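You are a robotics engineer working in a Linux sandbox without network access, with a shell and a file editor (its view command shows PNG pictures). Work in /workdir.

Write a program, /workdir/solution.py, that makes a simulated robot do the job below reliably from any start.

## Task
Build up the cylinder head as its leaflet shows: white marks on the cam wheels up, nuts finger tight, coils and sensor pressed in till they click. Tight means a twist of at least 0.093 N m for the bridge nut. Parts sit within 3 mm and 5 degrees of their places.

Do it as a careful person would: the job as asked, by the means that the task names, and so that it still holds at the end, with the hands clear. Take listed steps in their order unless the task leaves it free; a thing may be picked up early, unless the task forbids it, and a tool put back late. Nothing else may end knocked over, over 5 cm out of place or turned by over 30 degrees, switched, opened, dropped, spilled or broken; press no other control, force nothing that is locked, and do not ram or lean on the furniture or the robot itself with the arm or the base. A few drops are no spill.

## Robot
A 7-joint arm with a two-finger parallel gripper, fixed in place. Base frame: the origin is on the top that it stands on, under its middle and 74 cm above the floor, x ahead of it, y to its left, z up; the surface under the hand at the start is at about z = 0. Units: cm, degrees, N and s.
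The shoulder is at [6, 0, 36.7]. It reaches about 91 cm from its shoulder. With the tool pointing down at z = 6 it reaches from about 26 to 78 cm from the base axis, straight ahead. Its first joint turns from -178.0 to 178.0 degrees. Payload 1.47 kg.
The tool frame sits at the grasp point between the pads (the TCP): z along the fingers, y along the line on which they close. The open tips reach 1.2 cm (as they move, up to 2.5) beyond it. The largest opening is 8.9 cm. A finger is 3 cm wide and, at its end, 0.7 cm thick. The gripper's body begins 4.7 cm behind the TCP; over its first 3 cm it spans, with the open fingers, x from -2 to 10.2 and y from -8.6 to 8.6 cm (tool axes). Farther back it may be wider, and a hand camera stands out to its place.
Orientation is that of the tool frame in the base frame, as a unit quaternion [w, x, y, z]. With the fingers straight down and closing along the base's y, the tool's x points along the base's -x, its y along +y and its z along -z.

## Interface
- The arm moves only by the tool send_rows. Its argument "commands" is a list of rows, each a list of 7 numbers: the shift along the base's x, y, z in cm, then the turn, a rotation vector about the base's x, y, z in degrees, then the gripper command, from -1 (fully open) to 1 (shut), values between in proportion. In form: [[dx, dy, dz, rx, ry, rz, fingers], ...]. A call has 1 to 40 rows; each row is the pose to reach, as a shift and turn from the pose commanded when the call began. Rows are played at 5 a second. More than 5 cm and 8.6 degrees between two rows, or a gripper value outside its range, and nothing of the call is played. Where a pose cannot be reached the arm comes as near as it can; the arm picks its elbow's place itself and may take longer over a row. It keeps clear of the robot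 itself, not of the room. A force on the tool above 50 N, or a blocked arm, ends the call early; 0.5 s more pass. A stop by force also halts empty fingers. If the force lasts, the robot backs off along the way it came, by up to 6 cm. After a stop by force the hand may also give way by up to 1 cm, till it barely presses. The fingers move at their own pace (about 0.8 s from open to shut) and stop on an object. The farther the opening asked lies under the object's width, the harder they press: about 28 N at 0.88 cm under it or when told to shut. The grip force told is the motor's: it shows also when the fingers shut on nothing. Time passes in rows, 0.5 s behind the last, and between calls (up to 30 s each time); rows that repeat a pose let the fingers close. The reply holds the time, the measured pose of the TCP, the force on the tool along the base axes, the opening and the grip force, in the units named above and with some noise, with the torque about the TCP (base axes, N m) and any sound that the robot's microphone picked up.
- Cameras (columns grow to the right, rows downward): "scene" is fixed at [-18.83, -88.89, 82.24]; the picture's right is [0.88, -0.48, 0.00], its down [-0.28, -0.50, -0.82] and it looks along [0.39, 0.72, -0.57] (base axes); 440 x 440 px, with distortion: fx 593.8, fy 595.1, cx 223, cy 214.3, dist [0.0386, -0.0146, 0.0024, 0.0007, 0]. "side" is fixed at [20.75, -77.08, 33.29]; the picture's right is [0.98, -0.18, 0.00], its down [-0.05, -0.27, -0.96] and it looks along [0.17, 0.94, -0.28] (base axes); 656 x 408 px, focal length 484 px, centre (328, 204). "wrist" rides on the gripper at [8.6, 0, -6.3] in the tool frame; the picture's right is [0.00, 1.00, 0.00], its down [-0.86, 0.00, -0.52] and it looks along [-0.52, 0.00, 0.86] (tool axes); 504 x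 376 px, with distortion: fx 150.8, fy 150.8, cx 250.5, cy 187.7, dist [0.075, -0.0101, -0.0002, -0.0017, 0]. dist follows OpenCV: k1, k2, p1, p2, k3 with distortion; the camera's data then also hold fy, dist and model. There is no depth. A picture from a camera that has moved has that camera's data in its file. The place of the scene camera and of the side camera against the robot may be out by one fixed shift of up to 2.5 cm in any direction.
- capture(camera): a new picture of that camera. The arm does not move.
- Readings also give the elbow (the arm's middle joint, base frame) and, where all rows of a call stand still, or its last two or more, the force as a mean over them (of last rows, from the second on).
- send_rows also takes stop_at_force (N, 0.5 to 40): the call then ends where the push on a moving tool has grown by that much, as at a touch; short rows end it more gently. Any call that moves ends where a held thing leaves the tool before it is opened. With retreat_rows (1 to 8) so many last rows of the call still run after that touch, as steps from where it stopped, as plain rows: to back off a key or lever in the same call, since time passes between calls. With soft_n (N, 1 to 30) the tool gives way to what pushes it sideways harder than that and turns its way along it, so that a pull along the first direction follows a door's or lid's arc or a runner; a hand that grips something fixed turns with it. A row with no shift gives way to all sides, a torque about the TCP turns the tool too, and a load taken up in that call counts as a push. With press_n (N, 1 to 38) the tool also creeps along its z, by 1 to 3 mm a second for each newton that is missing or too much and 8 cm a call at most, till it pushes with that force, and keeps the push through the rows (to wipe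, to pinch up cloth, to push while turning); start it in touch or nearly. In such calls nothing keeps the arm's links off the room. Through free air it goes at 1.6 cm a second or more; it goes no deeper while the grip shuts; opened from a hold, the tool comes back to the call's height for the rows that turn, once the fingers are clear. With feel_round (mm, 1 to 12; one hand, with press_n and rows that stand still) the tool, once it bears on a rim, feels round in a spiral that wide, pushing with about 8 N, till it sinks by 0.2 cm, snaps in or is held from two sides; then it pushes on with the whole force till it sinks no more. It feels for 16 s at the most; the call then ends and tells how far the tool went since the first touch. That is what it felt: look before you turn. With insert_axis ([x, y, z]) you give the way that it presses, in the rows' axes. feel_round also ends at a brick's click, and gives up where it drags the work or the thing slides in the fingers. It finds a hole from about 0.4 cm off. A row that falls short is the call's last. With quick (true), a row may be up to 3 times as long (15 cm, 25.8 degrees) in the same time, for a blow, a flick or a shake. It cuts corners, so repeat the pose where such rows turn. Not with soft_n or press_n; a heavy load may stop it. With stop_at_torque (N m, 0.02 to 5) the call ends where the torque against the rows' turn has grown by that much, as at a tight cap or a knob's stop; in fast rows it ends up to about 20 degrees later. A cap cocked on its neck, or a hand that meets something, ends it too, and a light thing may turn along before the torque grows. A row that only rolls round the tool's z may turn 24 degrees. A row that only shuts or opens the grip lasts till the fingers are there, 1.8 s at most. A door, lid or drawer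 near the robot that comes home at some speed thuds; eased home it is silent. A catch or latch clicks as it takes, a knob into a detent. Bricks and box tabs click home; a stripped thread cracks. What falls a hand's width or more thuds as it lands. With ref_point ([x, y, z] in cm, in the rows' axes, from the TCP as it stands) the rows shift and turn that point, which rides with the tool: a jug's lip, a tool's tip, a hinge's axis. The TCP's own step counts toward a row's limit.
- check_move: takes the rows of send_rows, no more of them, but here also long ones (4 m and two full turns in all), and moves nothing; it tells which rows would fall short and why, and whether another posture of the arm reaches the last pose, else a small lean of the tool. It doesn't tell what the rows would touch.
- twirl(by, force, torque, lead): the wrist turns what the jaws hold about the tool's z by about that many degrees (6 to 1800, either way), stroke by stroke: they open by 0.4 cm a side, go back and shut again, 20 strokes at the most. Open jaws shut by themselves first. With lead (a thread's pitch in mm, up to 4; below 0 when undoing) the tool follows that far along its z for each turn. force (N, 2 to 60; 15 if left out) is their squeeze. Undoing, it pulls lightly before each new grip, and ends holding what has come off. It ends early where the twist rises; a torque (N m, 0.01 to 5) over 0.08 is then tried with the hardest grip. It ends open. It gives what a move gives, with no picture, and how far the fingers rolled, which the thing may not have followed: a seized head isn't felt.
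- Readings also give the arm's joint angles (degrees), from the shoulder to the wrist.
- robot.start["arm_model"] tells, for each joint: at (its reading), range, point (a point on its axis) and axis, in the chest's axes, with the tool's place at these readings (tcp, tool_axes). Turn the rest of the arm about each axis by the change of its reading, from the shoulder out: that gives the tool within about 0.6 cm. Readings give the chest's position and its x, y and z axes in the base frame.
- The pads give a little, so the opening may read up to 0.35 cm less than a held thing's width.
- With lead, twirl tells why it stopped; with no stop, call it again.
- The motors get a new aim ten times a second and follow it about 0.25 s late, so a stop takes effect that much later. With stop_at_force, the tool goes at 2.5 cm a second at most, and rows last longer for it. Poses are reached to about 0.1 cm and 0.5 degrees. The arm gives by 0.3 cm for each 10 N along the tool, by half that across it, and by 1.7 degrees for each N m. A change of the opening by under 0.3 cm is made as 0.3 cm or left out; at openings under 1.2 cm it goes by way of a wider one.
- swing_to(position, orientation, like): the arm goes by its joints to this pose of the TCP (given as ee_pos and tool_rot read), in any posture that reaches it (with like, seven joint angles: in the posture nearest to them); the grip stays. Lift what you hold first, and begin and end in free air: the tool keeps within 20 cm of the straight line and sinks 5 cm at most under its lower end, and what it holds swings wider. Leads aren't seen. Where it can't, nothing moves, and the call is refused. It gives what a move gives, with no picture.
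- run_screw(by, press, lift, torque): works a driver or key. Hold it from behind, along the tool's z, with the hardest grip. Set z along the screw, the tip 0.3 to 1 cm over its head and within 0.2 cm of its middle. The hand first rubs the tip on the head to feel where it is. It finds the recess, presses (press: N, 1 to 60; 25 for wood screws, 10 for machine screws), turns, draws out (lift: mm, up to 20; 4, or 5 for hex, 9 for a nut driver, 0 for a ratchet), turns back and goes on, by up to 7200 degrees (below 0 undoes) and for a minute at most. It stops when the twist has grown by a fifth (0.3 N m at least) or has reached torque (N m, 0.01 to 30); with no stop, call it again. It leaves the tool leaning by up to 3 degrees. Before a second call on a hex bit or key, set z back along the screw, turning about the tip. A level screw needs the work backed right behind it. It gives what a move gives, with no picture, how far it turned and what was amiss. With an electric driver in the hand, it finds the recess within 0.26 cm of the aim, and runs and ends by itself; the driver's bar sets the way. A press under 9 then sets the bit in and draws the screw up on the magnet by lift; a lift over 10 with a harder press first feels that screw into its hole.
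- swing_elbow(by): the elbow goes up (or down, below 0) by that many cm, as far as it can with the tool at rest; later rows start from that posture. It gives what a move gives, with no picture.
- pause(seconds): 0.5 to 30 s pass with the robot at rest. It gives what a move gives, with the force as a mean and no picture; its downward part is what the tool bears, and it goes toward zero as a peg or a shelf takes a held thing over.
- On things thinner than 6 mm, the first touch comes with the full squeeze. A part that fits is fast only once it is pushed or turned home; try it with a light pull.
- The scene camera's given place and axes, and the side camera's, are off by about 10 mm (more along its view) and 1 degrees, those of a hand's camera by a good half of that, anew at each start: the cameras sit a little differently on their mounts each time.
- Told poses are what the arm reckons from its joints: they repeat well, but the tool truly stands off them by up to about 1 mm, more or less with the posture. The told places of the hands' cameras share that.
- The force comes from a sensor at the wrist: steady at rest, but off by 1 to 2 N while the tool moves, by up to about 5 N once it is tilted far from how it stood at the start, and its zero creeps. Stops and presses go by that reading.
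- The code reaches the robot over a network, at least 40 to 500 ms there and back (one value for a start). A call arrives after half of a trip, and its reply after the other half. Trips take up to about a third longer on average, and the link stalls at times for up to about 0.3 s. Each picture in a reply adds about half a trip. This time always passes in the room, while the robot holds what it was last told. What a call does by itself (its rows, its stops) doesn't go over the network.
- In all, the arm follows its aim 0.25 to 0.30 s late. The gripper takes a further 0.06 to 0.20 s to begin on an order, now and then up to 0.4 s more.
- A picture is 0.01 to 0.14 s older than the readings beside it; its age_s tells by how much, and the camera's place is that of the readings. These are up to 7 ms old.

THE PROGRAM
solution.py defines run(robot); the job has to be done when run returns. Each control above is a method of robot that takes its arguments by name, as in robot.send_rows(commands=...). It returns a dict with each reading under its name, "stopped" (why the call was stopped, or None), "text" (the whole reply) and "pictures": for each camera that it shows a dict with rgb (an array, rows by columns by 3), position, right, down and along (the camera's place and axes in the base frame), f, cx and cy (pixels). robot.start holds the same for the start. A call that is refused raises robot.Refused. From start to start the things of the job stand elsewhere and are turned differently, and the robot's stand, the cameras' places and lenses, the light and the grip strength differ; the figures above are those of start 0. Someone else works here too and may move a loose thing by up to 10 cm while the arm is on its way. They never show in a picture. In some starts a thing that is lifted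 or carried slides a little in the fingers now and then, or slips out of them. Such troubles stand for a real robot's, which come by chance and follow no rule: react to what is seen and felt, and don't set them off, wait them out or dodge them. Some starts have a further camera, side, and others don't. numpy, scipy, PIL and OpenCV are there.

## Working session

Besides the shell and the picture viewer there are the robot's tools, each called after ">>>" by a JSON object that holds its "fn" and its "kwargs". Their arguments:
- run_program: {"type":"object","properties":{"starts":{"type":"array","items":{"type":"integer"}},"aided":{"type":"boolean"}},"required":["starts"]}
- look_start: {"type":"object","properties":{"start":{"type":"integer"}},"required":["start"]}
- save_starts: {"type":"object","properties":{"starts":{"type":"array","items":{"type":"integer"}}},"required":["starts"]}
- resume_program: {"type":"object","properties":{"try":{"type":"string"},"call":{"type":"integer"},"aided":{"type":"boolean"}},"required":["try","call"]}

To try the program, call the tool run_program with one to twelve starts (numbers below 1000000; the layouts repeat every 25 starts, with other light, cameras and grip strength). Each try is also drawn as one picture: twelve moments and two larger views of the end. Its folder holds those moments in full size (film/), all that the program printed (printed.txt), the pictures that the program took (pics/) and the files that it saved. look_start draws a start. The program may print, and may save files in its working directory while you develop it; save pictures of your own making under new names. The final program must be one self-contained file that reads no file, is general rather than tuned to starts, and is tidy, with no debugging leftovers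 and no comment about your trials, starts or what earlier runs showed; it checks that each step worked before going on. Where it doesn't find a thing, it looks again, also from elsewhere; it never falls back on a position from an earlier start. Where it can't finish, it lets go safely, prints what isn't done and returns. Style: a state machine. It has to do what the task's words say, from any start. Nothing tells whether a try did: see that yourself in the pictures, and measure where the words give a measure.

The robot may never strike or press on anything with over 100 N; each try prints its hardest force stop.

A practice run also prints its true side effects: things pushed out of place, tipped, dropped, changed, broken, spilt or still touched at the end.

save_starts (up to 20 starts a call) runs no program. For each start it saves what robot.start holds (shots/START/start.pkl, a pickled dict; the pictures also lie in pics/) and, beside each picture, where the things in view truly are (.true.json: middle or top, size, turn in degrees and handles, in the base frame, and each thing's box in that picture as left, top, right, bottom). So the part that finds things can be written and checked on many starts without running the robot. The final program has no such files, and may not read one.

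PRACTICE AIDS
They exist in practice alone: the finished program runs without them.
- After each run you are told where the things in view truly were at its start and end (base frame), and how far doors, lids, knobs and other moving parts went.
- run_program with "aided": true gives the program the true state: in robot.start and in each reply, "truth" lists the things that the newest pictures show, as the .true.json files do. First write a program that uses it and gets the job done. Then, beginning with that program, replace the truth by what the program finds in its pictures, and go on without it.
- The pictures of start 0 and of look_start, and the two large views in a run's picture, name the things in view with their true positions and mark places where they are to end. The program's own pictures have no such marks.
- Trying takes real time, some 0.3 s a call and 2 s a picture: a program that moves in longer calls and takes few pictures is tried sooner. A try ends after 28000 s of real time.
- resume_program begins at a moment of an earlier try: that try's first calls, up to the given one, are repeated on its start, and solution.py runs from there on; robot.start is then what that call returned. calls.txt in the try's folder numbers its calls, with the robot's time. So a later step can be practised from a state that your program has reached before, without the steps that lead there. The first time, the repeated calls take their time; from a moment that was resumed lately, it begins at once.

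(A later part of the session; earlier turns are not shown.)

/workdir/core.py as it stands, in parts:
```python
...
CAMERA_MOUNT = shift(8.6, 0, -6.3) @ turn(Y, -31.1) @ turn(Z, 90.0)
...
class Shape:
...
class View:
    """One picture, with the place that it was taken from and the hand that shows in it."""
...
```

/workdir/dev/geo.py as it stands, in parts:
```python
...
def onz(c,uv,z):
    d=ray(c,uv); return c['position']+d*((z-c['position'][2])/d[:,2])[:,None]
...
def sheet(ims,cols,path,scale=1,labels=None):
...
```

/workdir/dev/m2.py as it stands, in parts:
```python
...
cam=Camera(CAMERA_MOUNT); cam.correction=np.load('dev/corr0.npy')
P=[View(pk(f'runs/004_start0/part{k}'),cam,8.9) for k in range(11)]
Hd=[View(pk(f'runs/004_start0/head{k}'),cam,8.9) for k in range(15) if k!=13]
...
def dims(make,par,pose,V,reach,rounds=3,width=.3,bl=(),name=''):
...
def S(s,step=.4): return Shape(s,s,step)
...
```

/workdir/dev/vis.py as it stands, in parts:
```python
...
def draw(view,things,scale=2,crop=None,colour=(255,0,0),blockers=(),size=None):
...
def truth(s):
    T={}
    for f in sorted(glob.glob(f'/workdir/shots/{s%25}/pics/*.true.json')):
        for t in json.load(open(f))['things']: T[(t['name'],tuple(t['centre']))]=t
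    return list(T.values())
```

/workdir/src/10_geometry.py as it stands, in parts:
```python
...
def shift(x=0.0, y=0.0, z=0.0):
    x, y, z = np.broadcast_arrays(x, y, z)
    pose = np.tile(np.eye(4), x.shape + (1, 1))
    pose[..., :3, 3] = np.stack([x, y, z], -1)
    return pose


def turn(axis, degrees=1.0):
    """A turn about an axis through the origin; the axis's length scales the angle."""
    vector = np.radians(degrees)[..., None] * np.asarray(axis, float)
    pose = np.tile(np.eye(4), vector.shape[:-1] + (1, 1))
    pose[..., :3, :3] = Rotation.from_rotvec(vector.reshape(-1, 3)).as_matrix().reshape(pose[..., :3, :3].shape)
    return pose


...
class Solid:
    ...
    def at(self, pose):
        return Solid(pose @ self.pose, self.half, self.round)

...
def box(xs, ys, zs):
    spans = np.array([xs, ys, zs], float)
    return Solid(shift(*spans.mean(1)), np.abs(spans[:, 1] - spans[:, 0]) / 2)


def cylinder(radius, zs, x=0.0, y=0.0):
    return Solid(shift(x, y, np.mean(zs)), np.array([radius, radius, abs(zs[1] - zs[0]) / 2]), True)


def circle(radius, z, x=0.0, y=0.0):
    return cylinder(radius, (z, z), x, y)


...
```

View /workdir/v/a.png

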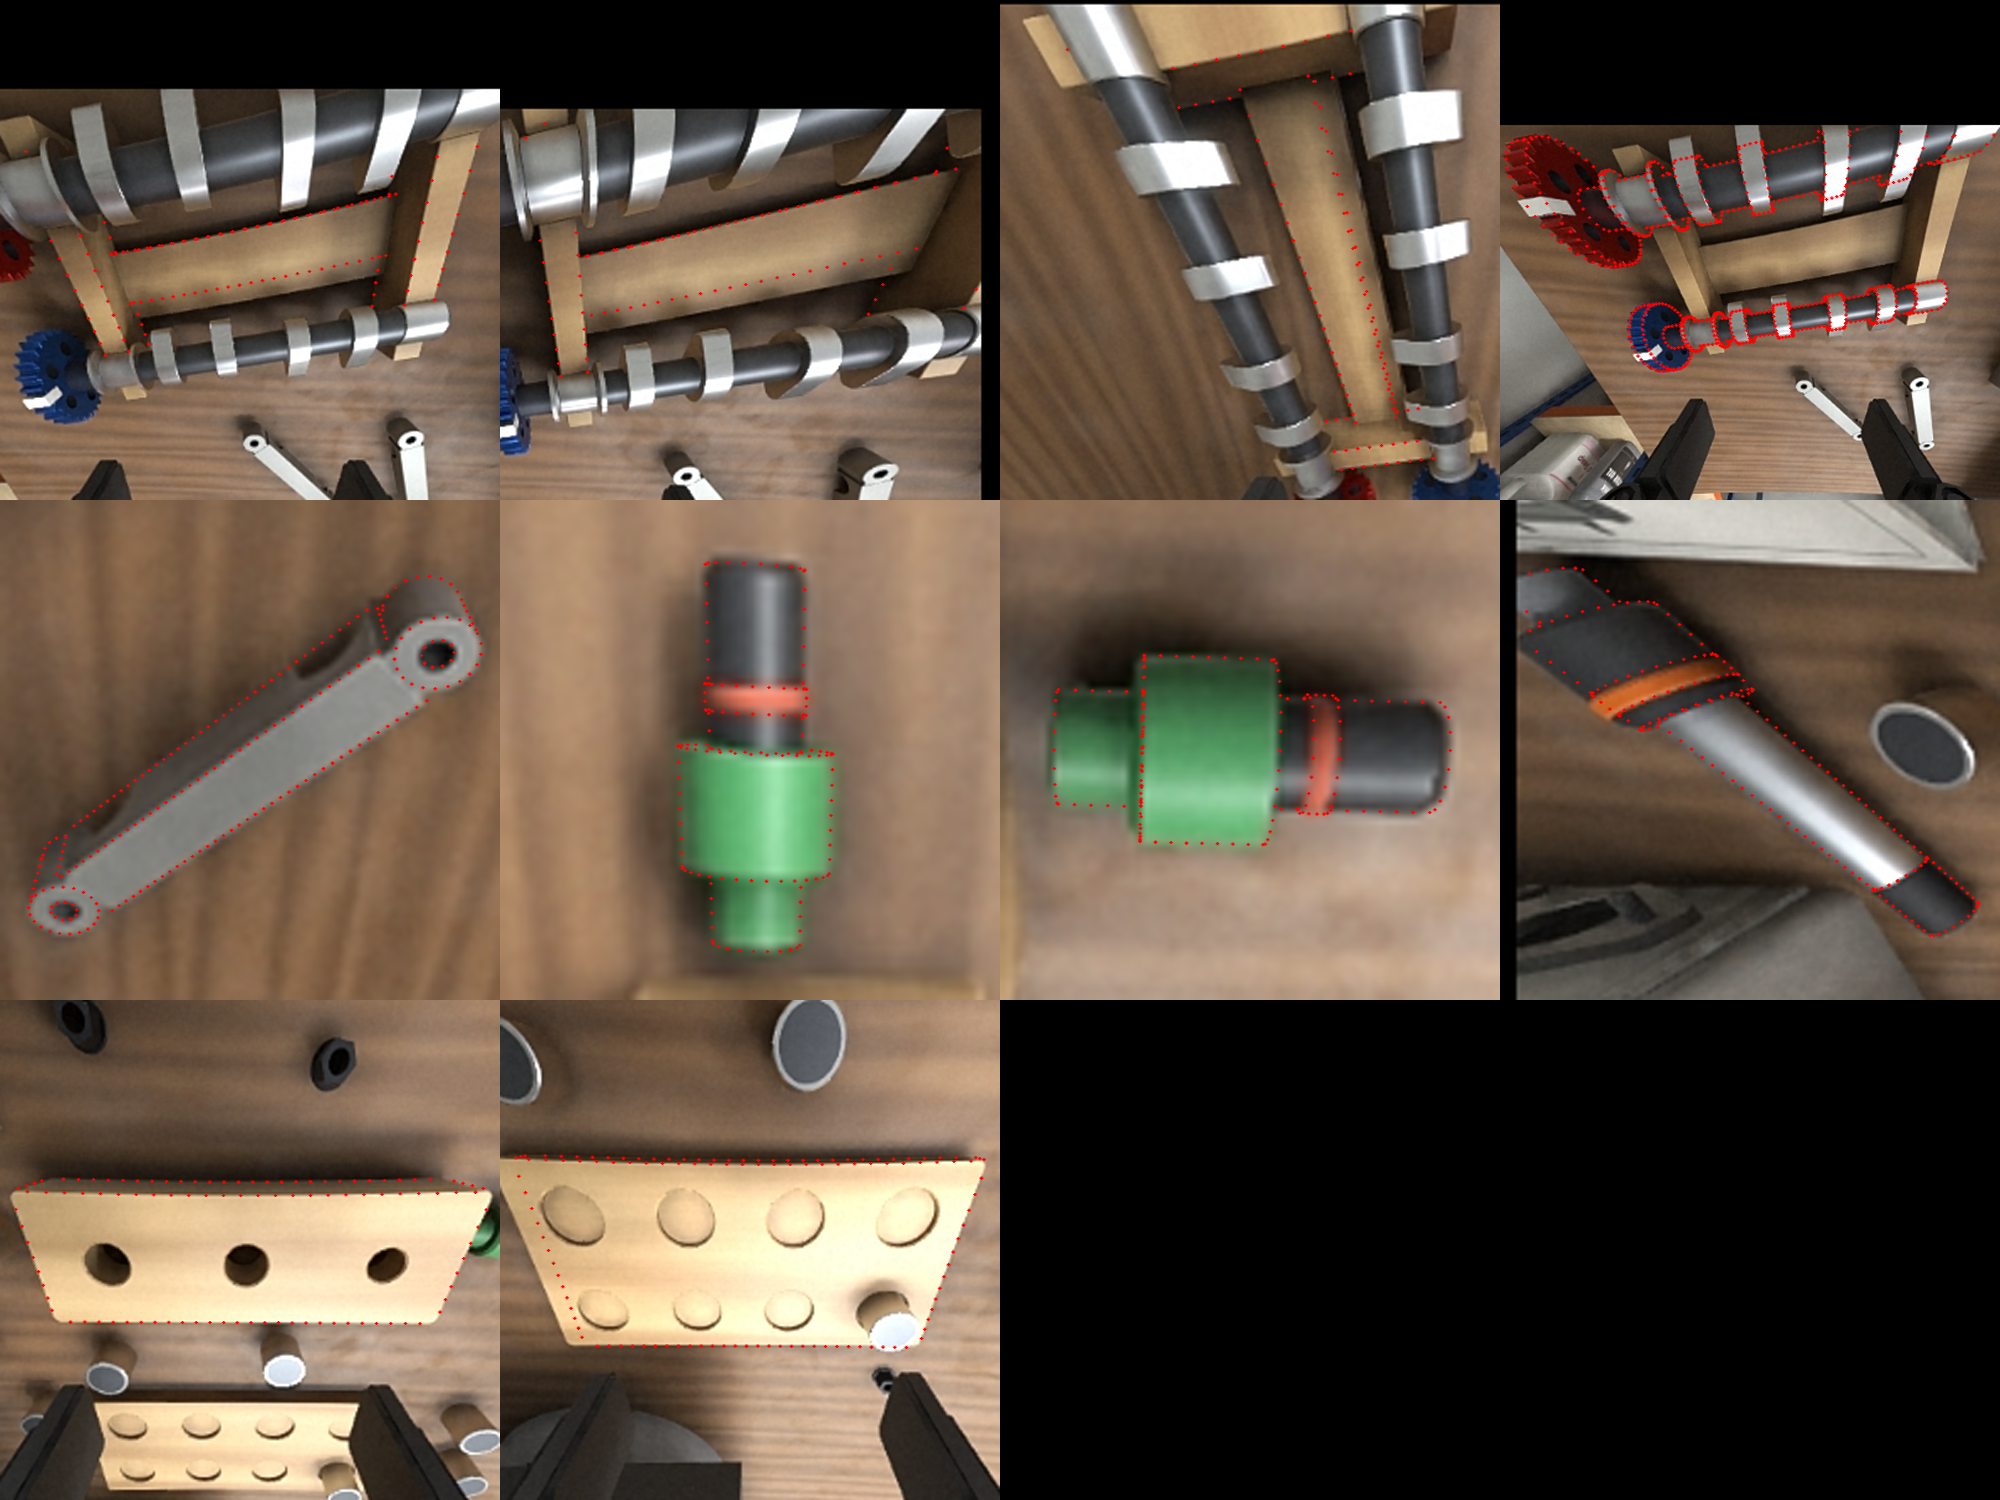

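```bash
cd /workdir && cat > dev/m3.py <<'E'
from m2 import *
cam.correction=cam.correction@shift(*(CAMERA_MOUNT[:3,:3].T@[0,0,-.12]))
solids=[box((-10.6,10.6),(-7.75,7.75),(0,7))]+[box((s*8.6,s*10.6),y,(7,9.6)) for s in both for y in ((-7.75,-5.4),(-3,3),(5.4,7.75))]+[box((s*8.6,s*10.6),(-7.75,7.75),(7,8.5)) for s in both]
H=np.load('dev/head0.npy'); H[2,3]=0
def F(out,step=.3): return Shape(solids,out,step)
Z6=[0]*6; out=[]; T=[]
T+=[dims(lambda r,z,x0,x1,y:F([circle(r,z,s*x,t*y) for s in both for t in both for x in (x0,x1)]),dict(r=1.5,z=6.9,x0=2.3,x1=6.1,y=4.2),H,Hd,Z6,width=.16,name='bores')]
T+=[dims(lambda r,z,x:F([circle(r,z,s*x) for s in both]),dict(r=1.15,z=6.9,x=4.2),H,Hd,Z6,width=.16,name='wells')]
T+=[dims(lambda r,r2,z,y:F([circle(q,z,0,s*y) for s in both for q in (r,r2)]),dict(r=1.07,r2=.6,z=7,y=6.45),H,Hd,Z6,width=.16,name='rings')]
def studs(r,z,x,y): s=[cylinder(r,(9.6,z),s*x,t*y) for s in both for t in both]; return Shape(solids+s,s,.3)
T+=[dims(studs,dict(r=.38,z=12.5,x=9.6,y=6.6),H,Hd,Z6,width=.16,name='studs')]
def walls(x0,x1,z,a,b,c): w=[box((s*x0,s*x1),y,(7,z)) for s in both for y in ((-c,-b),(-a,a),(b,c))]; return Shape(solids[:1]+w,w,.3)
T+=[dims(walls,dict(x0=8.6,x1=10.6,z=9.6,a=3,b=5.4,c=7.75),H,Hd,Z6,width=.2,name='walls')]
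def boss(x,r,z,r2,z2,z0): b=cylinder(r,(z0,z),x); return Shape(solids+[b],[b,circle(r2,z,x)],.3)
T+=[dims(boss,dict(x=12.5,r=1.5,z=8.3,r2=.85,z2=8.2,z0=4),H,Hd,Z6,width=.4,rounds=5,name='boss')]
def deck(x,y,z): b=box((-x,x),(-y,y),(0,z)); return Shape([b]+solids[1:],[b],.5)
T+=[dims(deck,dict(x=10.6,y=7.75,z=7),H,Hd,Z6,width=.3,name='deck')]
out=[draw(Hd[k],T,crop=15,size=660) for k in (0,4,11)]+[draw(Hd[k],T[5:6],crop=25,size=660) for k in (1,5,12)]
sheet(out,3,'v/a.png')
np.save('dev/corr0b.npy',cam.correction)
E
python3 dev/m3.py
```

```text
bores q 0.8 {'r': 1.42, 'z': 6.98, 'x0': 2.31, 'x1': 6.11, 'y': 4.2} [28.03 20.01  0.  ] x [ 0. -1.  0.] z [0. 0. 1.]
wells q 0.68 {'r': 1.03, 'z': 6.98, 'x': 4.2} [28.03 20.01  0.  ] x [ 0. -1.  0.] z [0. 0. 1.]
rings q 0.89 {'r': 1.07, 'r2': 0.6, 'z': 7.0, 'y': 6.45} [28.03 20.01  0.  ] x [ 0. -1.  0.] z [0. 0. 1.]
studs q 0.76 {'r': 0.36, 'z': 12.48, 'x': 9.58, 'y': 6.64} [28.03 20.01  0.  ] x [ 0. -1.  0.] z [0. 0. 1.]
walls q 0.55 {'x0': 8.57, 'x1': 10.55, 'z': 9.62, 'a': 3.01, 'b': 5.43, 'c': 7.75} [28.03 20.01  0.  ] x [ 0. -1.  0.] z [0. 0. 1.]
boss q 0.78 {'x': 12.89, 'r': 1.57, 'z': 8.21, 'r2': 0.92, 'z2': 7.29, 'z0': 4.65} [28.03 20.01  0.  ] x [ 0. -1.  0.] z [0. 0. 1.]
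deck q 0.85 {'x': 10.32, 'y': 7.85, 'z': 6.99} [28.03 20.01  0.  ] x [ 0. -1.  0.] z [0. 0. 1.]
```

View /workdir/v/a.png

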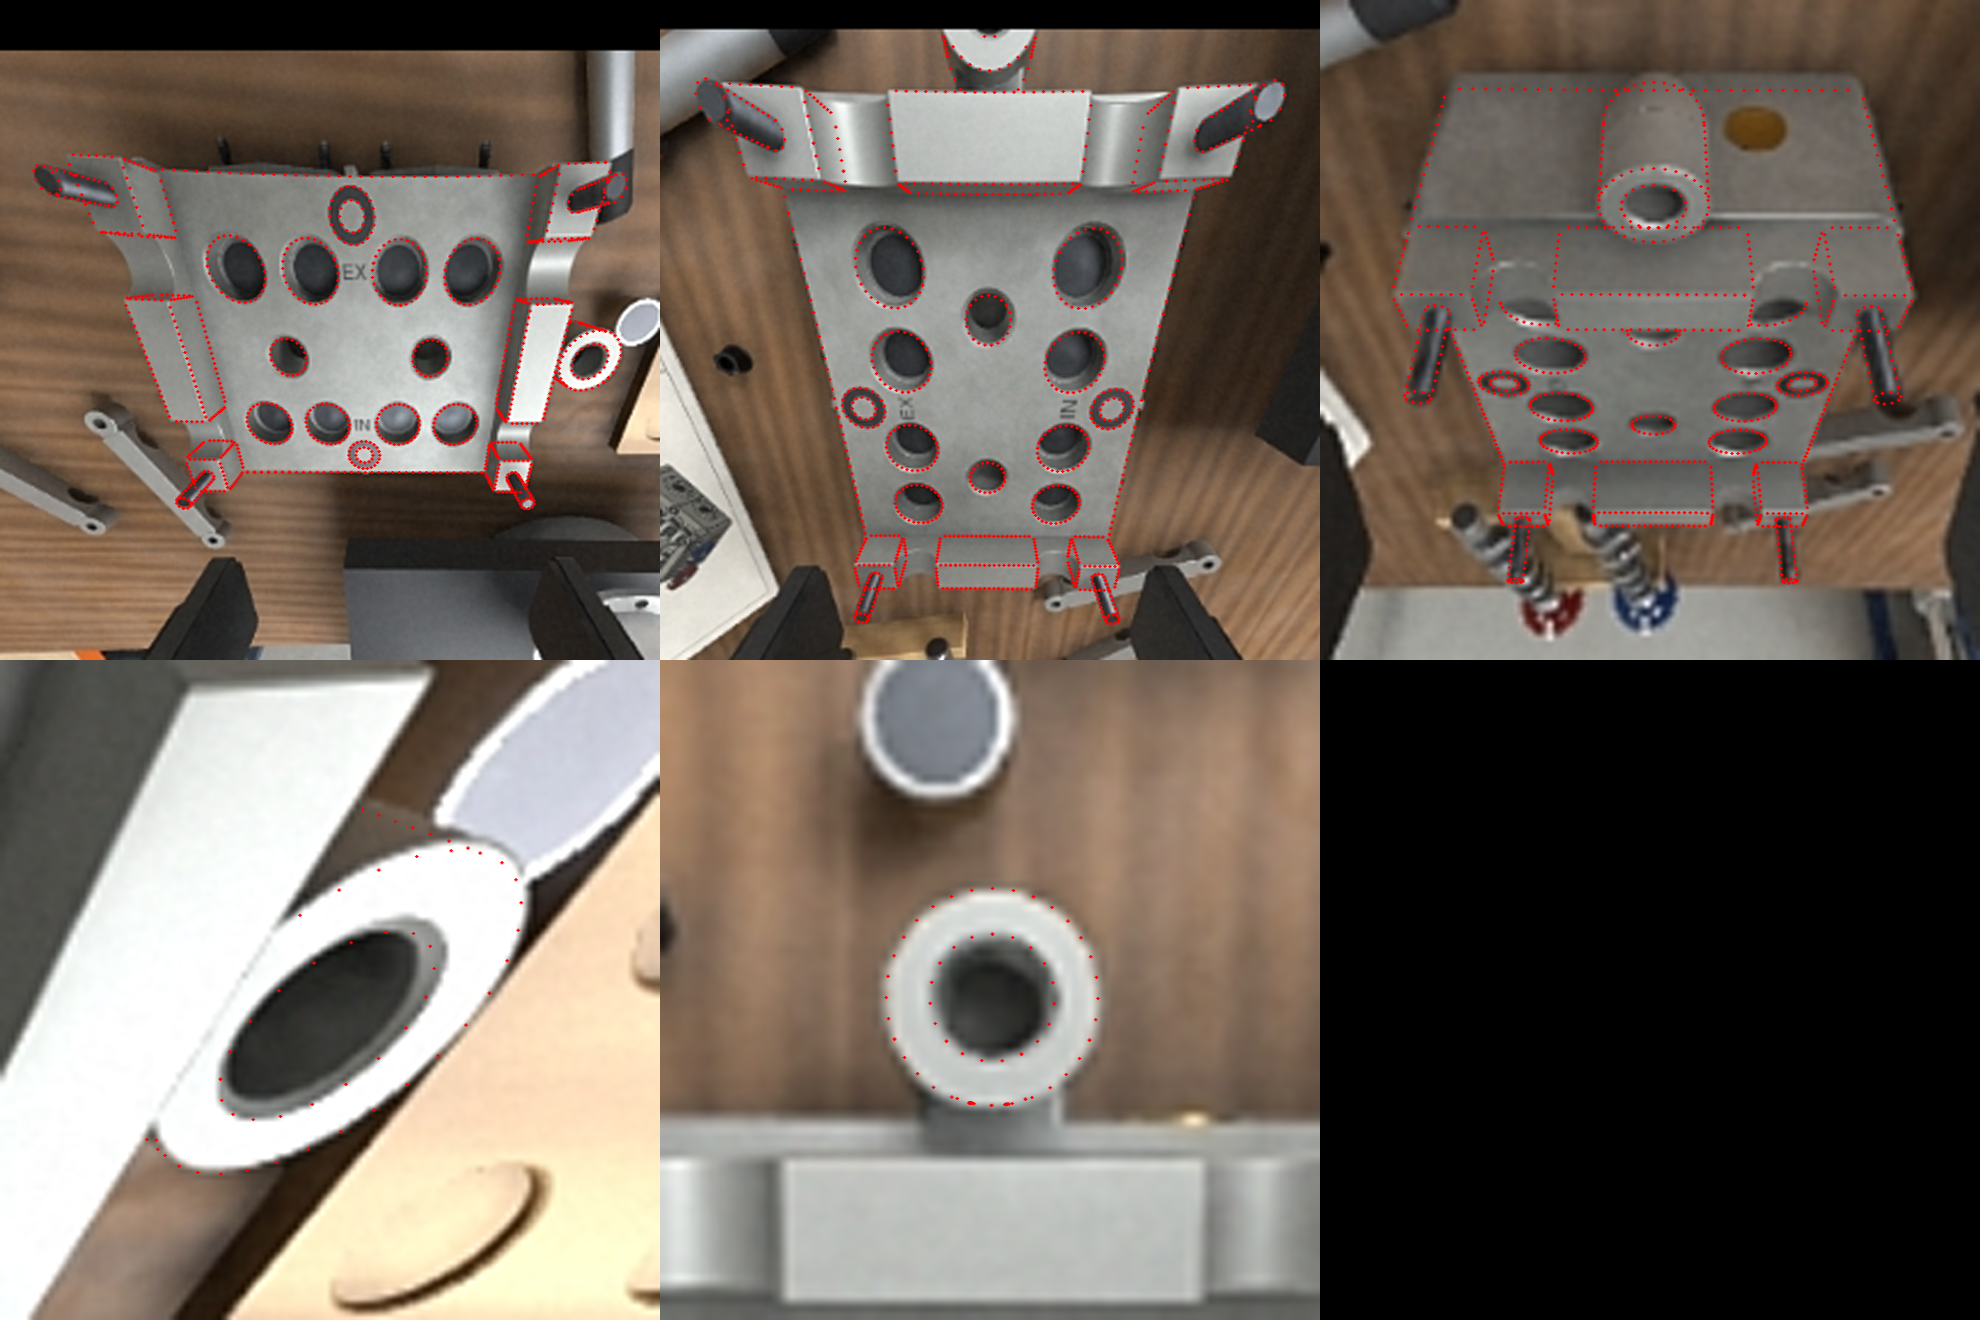

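```bash
cd /workdir
cat > dev/m4.py <<'E'
from m2 import *
cam.correction=np.load('dev/corr0b.npy')
H=np.load('dev/head0.npy'); H[2,3]=0
solids=[box((-10.6,10.6),(-7.75,7.75),(0,7))]+[box((s*8.6,s*10.6),y,(7,9.6)) for s in both for y in ((-7.75,-5.4),(-3,3),(5.4,7.75))]
def boss(x,r,z,r2): return Shape(solids,[circle(r,z,x),circle(r2,z,x)],.2)
dims(boss,dict(x=12.9,r=1.57,z=8.3,r2=.92),H,Hd,[0]*6,width=.2,rounds=5,name='boss')
def boss(x,r,z): return Shape(solids,[circle(r,z,x)],.2)
dims(boss,dict(x=12.9,r=1.57,z=8.3),H,Hd,[0]*6,width=.2,rounds=5,name='boss')
dims(boss,dict(x=12.9,r=.92,z=8.3),H,Hd,[0]*6,width=.2,rounds=5,name='hole')
def rack(L,w,W,h,m,mh): return S([box((s*L-w,s*L+w),(-W,W),(0,h)) for s in both]+[box((-L,L),(-m,m),(0,mh))],.8)
def rod(r,ss): return cylinder(r,ss).at(turn(Y,90.))
bl=[rod(1.6,(-12,12.8)).at(shift(*c,4)@turn(Z,-81.)) for c in ((30.6,57.1),(39.6,58.6))]
dims(rack,dict(L=9.6,w=.8,W=7,h=4,m=2,mh=.8),shift(35.45,55.85,0)@turn(Z,-81.),P[:4]+[P[5]],[.2,.2,0,0,0,1],width=.4,rounds=4,bl=bl,name='rack')
def slab(L,W,h): return S([box((-L,L),(-W,W),(0,h))],.8)
dims(slab,dict(L=12,W=5.8,h=1.5),shift(24.54,-13,0)@turn(Z,90.),P[6:11],[.3,.3,0,0,0,1],name='tray',width=.3)
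def pockets(x0,x1,y,r,z): return Shape([],[circle(r,z,s*x,t*y) for s in both for t in both for x in (x0,x1)],.4)
dims(pockets,dict(x0=2.9,x1=8.7,y=2.8,r=1.5,z=1.5),shift(24.54,-13,0)@turn(Z,90.),P[6:11],[.3,.3,0,0,0,0],name='pockets',width=.3)
def holes(x0,r,r2,z): return Shape([],[circle(r,z,0),circle(r,z,x0),circle(r2,z,-x0)],.3)
dims(holes,dict(x0=6.3,r=1.05,r2=.9,z=3.6),shift(42.54,-13,0)@turn(Z,90.),P[6:11],[.2,.2,0,0,0,0],name='holes',width=.4)
def tap(r,r2,z): return Shape([cylinder(r,(0,z))],[circle(r,z),circle(r2,z)],.25)
for t in [t for t in truth(0) if 'tappet' in t['name']][:4]: print(t['centre'],end=' '); dims(tap,dict(r=1.38,r2=1.17,z=2.6),shift(*t['centre'][:2],t['centre'][2]-1.3),P[6:11],[.2,.2,0,0,0,0],name='tappet',width=.15)
def coil(a,b,c,d,r0,r1,r2,r3,o0,o1): return S([cylinder(r0,(0,a)),cylinder(r1,(a,b)),cylinder(r2,(b,c)),cylinder(r3,(c,d)),cylinder(r2+.04,(o0,o1))],.3)
K=dims(coil,dict(a=2.5,b=9.6,c=12.3,d=13.5,r0=1,r1=1,r2=1.45,r3=.8,o0=10.1,o1=10.7),shift(56.4,-15.6,0),P[6:11]+Hd,[.3,.3,0,0,0,0],name='coil',width=.3)
SV=[View(p,cam,8.9) for p in pickle.load(open('runs/006_start0/survey.pkl','rb'))]
def leaf(W,L,a,z0): return S([box((-.2,0),(-W,W),(0,L)).at(shift(0,0,z0)@turn(Y,-a))],1.5)
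from geo import onz
print(onz(dict(pickle.load(open('runs/006_start0/survey.pkl','rb'))[5]),[((1062-655)/1.3,(667-489)/1.3),((930-655)/1.3,(773-489)/1.3)],0))
E
python3 dev/m4.py
```

```text
boss q 0.86 {'x': 12.9, 'r': 1.59, 'z': 8.18, 'r2': 0.93} [28.03 20.01  0.  ] x [ 0. -1.  0.] z [0. 0. 1.]
boss q 0.87 {'x': 12.9, 'r': 1.59, 'z': 8.18} [28.03 20.01  0.  ] x [ 0. -1.  0.] z [0. 0. 1.]
hole q 0.84 {'x': 12.9, 'r': 0.92, 'z': 8.23} [28.03 20.01  0.  ] x [ 0. -1.  0.] z [0. 0. 1.]
rack q 0.83 {'L': 9.55, 'w': 0.8, 'W': 6.99, 'h': 3.99, 'm': 2.07, 'mh': 0.75} [35.47 55.84  0.  ] x [ 0.16 -0.99  0.  ] z [0. 0. 1.]
tray q 0.75 {'L': 12.04, 'W': 5.77, 'h': 1.46} [ 24.52 -13.02   0.  ] x [-0.  1.  0.] z [0. 0. 1.]
numpy/_core/fromnumeric.py:3860: RuntimeWarning: Mean of empty slice.
  return _methods._mean(a, axis=axis, dtype=dtype,
numpy/_core/_methods.py:144: RuntimeWarning: invalid value encountered in scalar divide
  ret = ret.dtype.type(ret / rcount)
Traceback (most recent call last):
  File "/workdir/dev/m4.py", line 17, in <module>
    dims(pockets,dict(x0=2.9,x1=8.7,y=2.8,r=1.5,z=1.5),shift(24.54,-13,0)@turn(Z,90.),P[6:11],[.3,.3,0,0,0,0],name='pockets',width=.3)
    ~~~~^^^^^^^^^^^^^^^^^^^^^^^^^^^^^^^^^^^^^^^^^^^^^^^^^^^^^^^^^^^^^^^^^^^^^^^^^^^^^^^^^^^^^^^^^^^^^^^^^^^^^^^^^^^^^^^^^^^^^^^^^^^^^^
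  File "/workdir/dev/m2.py", line 12, in dims
    q=fit_edges(T,V,np.array(reach)/(1+r),blockers=bl)
  File "/workdir/core.py", line 515, in fit_edges
    frame = shift(*thing.middle) if frame is None else frame
                   ^^^^^^^^^^^^
  File "/workdir/core.py", line 368, in middle
    return apply(self.pose, np.mean([solid.pose[:3, 3] for solid in self.kind.shape.solids], 0))
  File "/workdir/core.py", line 45, in apply
    return np.asarray(points, float) @ np.swapaxes(pose[..., :3, :3], -1, -2) + (
           ~~~~~~~~~~~~~~~~~~~~~~~~~~^~~~~~~~~~~~~~~~~~~~~~~~~~~~~~~~~~~~~~~~
ValueError: matmul: Input operand 0 does not have enough dimensions (has 0, gufunc core with signature (n?,k),(k,m?)->(n?,m?) requires 1)
```

```bash
cd /workdir && sed -i 's/Shape(\[\],\[circle/Shape([box((-1,1),(-1,1),(0,.5))],[circle/g; /^dims(boss/d; /^dims(rack/d; /^dims(slab/d' dev/m4.py && python3 dev/m4.py 2>&1 | tail -12
```

```text
pockets q 0.61 {'x0': 3.04, 'x1': 8.99, 'y': 2.97, 'r': 1.56, 'z': 1.48} [ 24.58 -13.08   0.  ] x [0. 1. 0.] z [0. 0. 1.]
holes q 0.97 {'x0': 7.03, 'r': 1.1, 'r2': 0.88, 'z': 3.6} [ 42.53 -13.02   0.  ] x [0. 1. 0.] z [0. 0. 1.]
[42.9, 1.4, 1.3] tappet q 0.84 {'r': 1.44, 'r2': 1.14, 'z': 2.6} [42.95  1.43  0.  ] x [1. 0. 0.] z [0. 0. 1.]
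[27.8, -31.1, 1.3] tappet q 0.84 {'r': 1.4, 'r2': 1.41, 'z': 2.62} [ 27.88 -31.18   0.  ] x [1. 0. 0.] z [0. 0. 1.]
[21.5, -22.0, 2.3] tappet q 0.84 {'r': 1.38, 'r2': 1.38, 'z': 2.56} [ 21.43 -22.1    1.  ] x [1. 0. 0.] z [0. 0. 1.]
[34.5, -15.9, 1.3] tappet q 0.85 {'r': 1.36, 'r2': 1.36, 'z': 2.67} [ 34.63 -15.89   0.  ] x [1. 0. 0.] z [0. 0. 1.]
coil q 0.76 {'a': 2.73, 'b': 9.93, 'c': 12.53, 'd': 13.51, 'r0': 0.93, 'r1': 0.99, 'r2': 1.4, 'r3': 0.76, 'o0': 10.04, 'o1': 10.8} [ 56.6  -15.59   0.  ] x [1. 0. 0.] z [0. 0. 1.]
[[48.   41.32  0.  ]
 [46.85  0.67  0.  ]]
```

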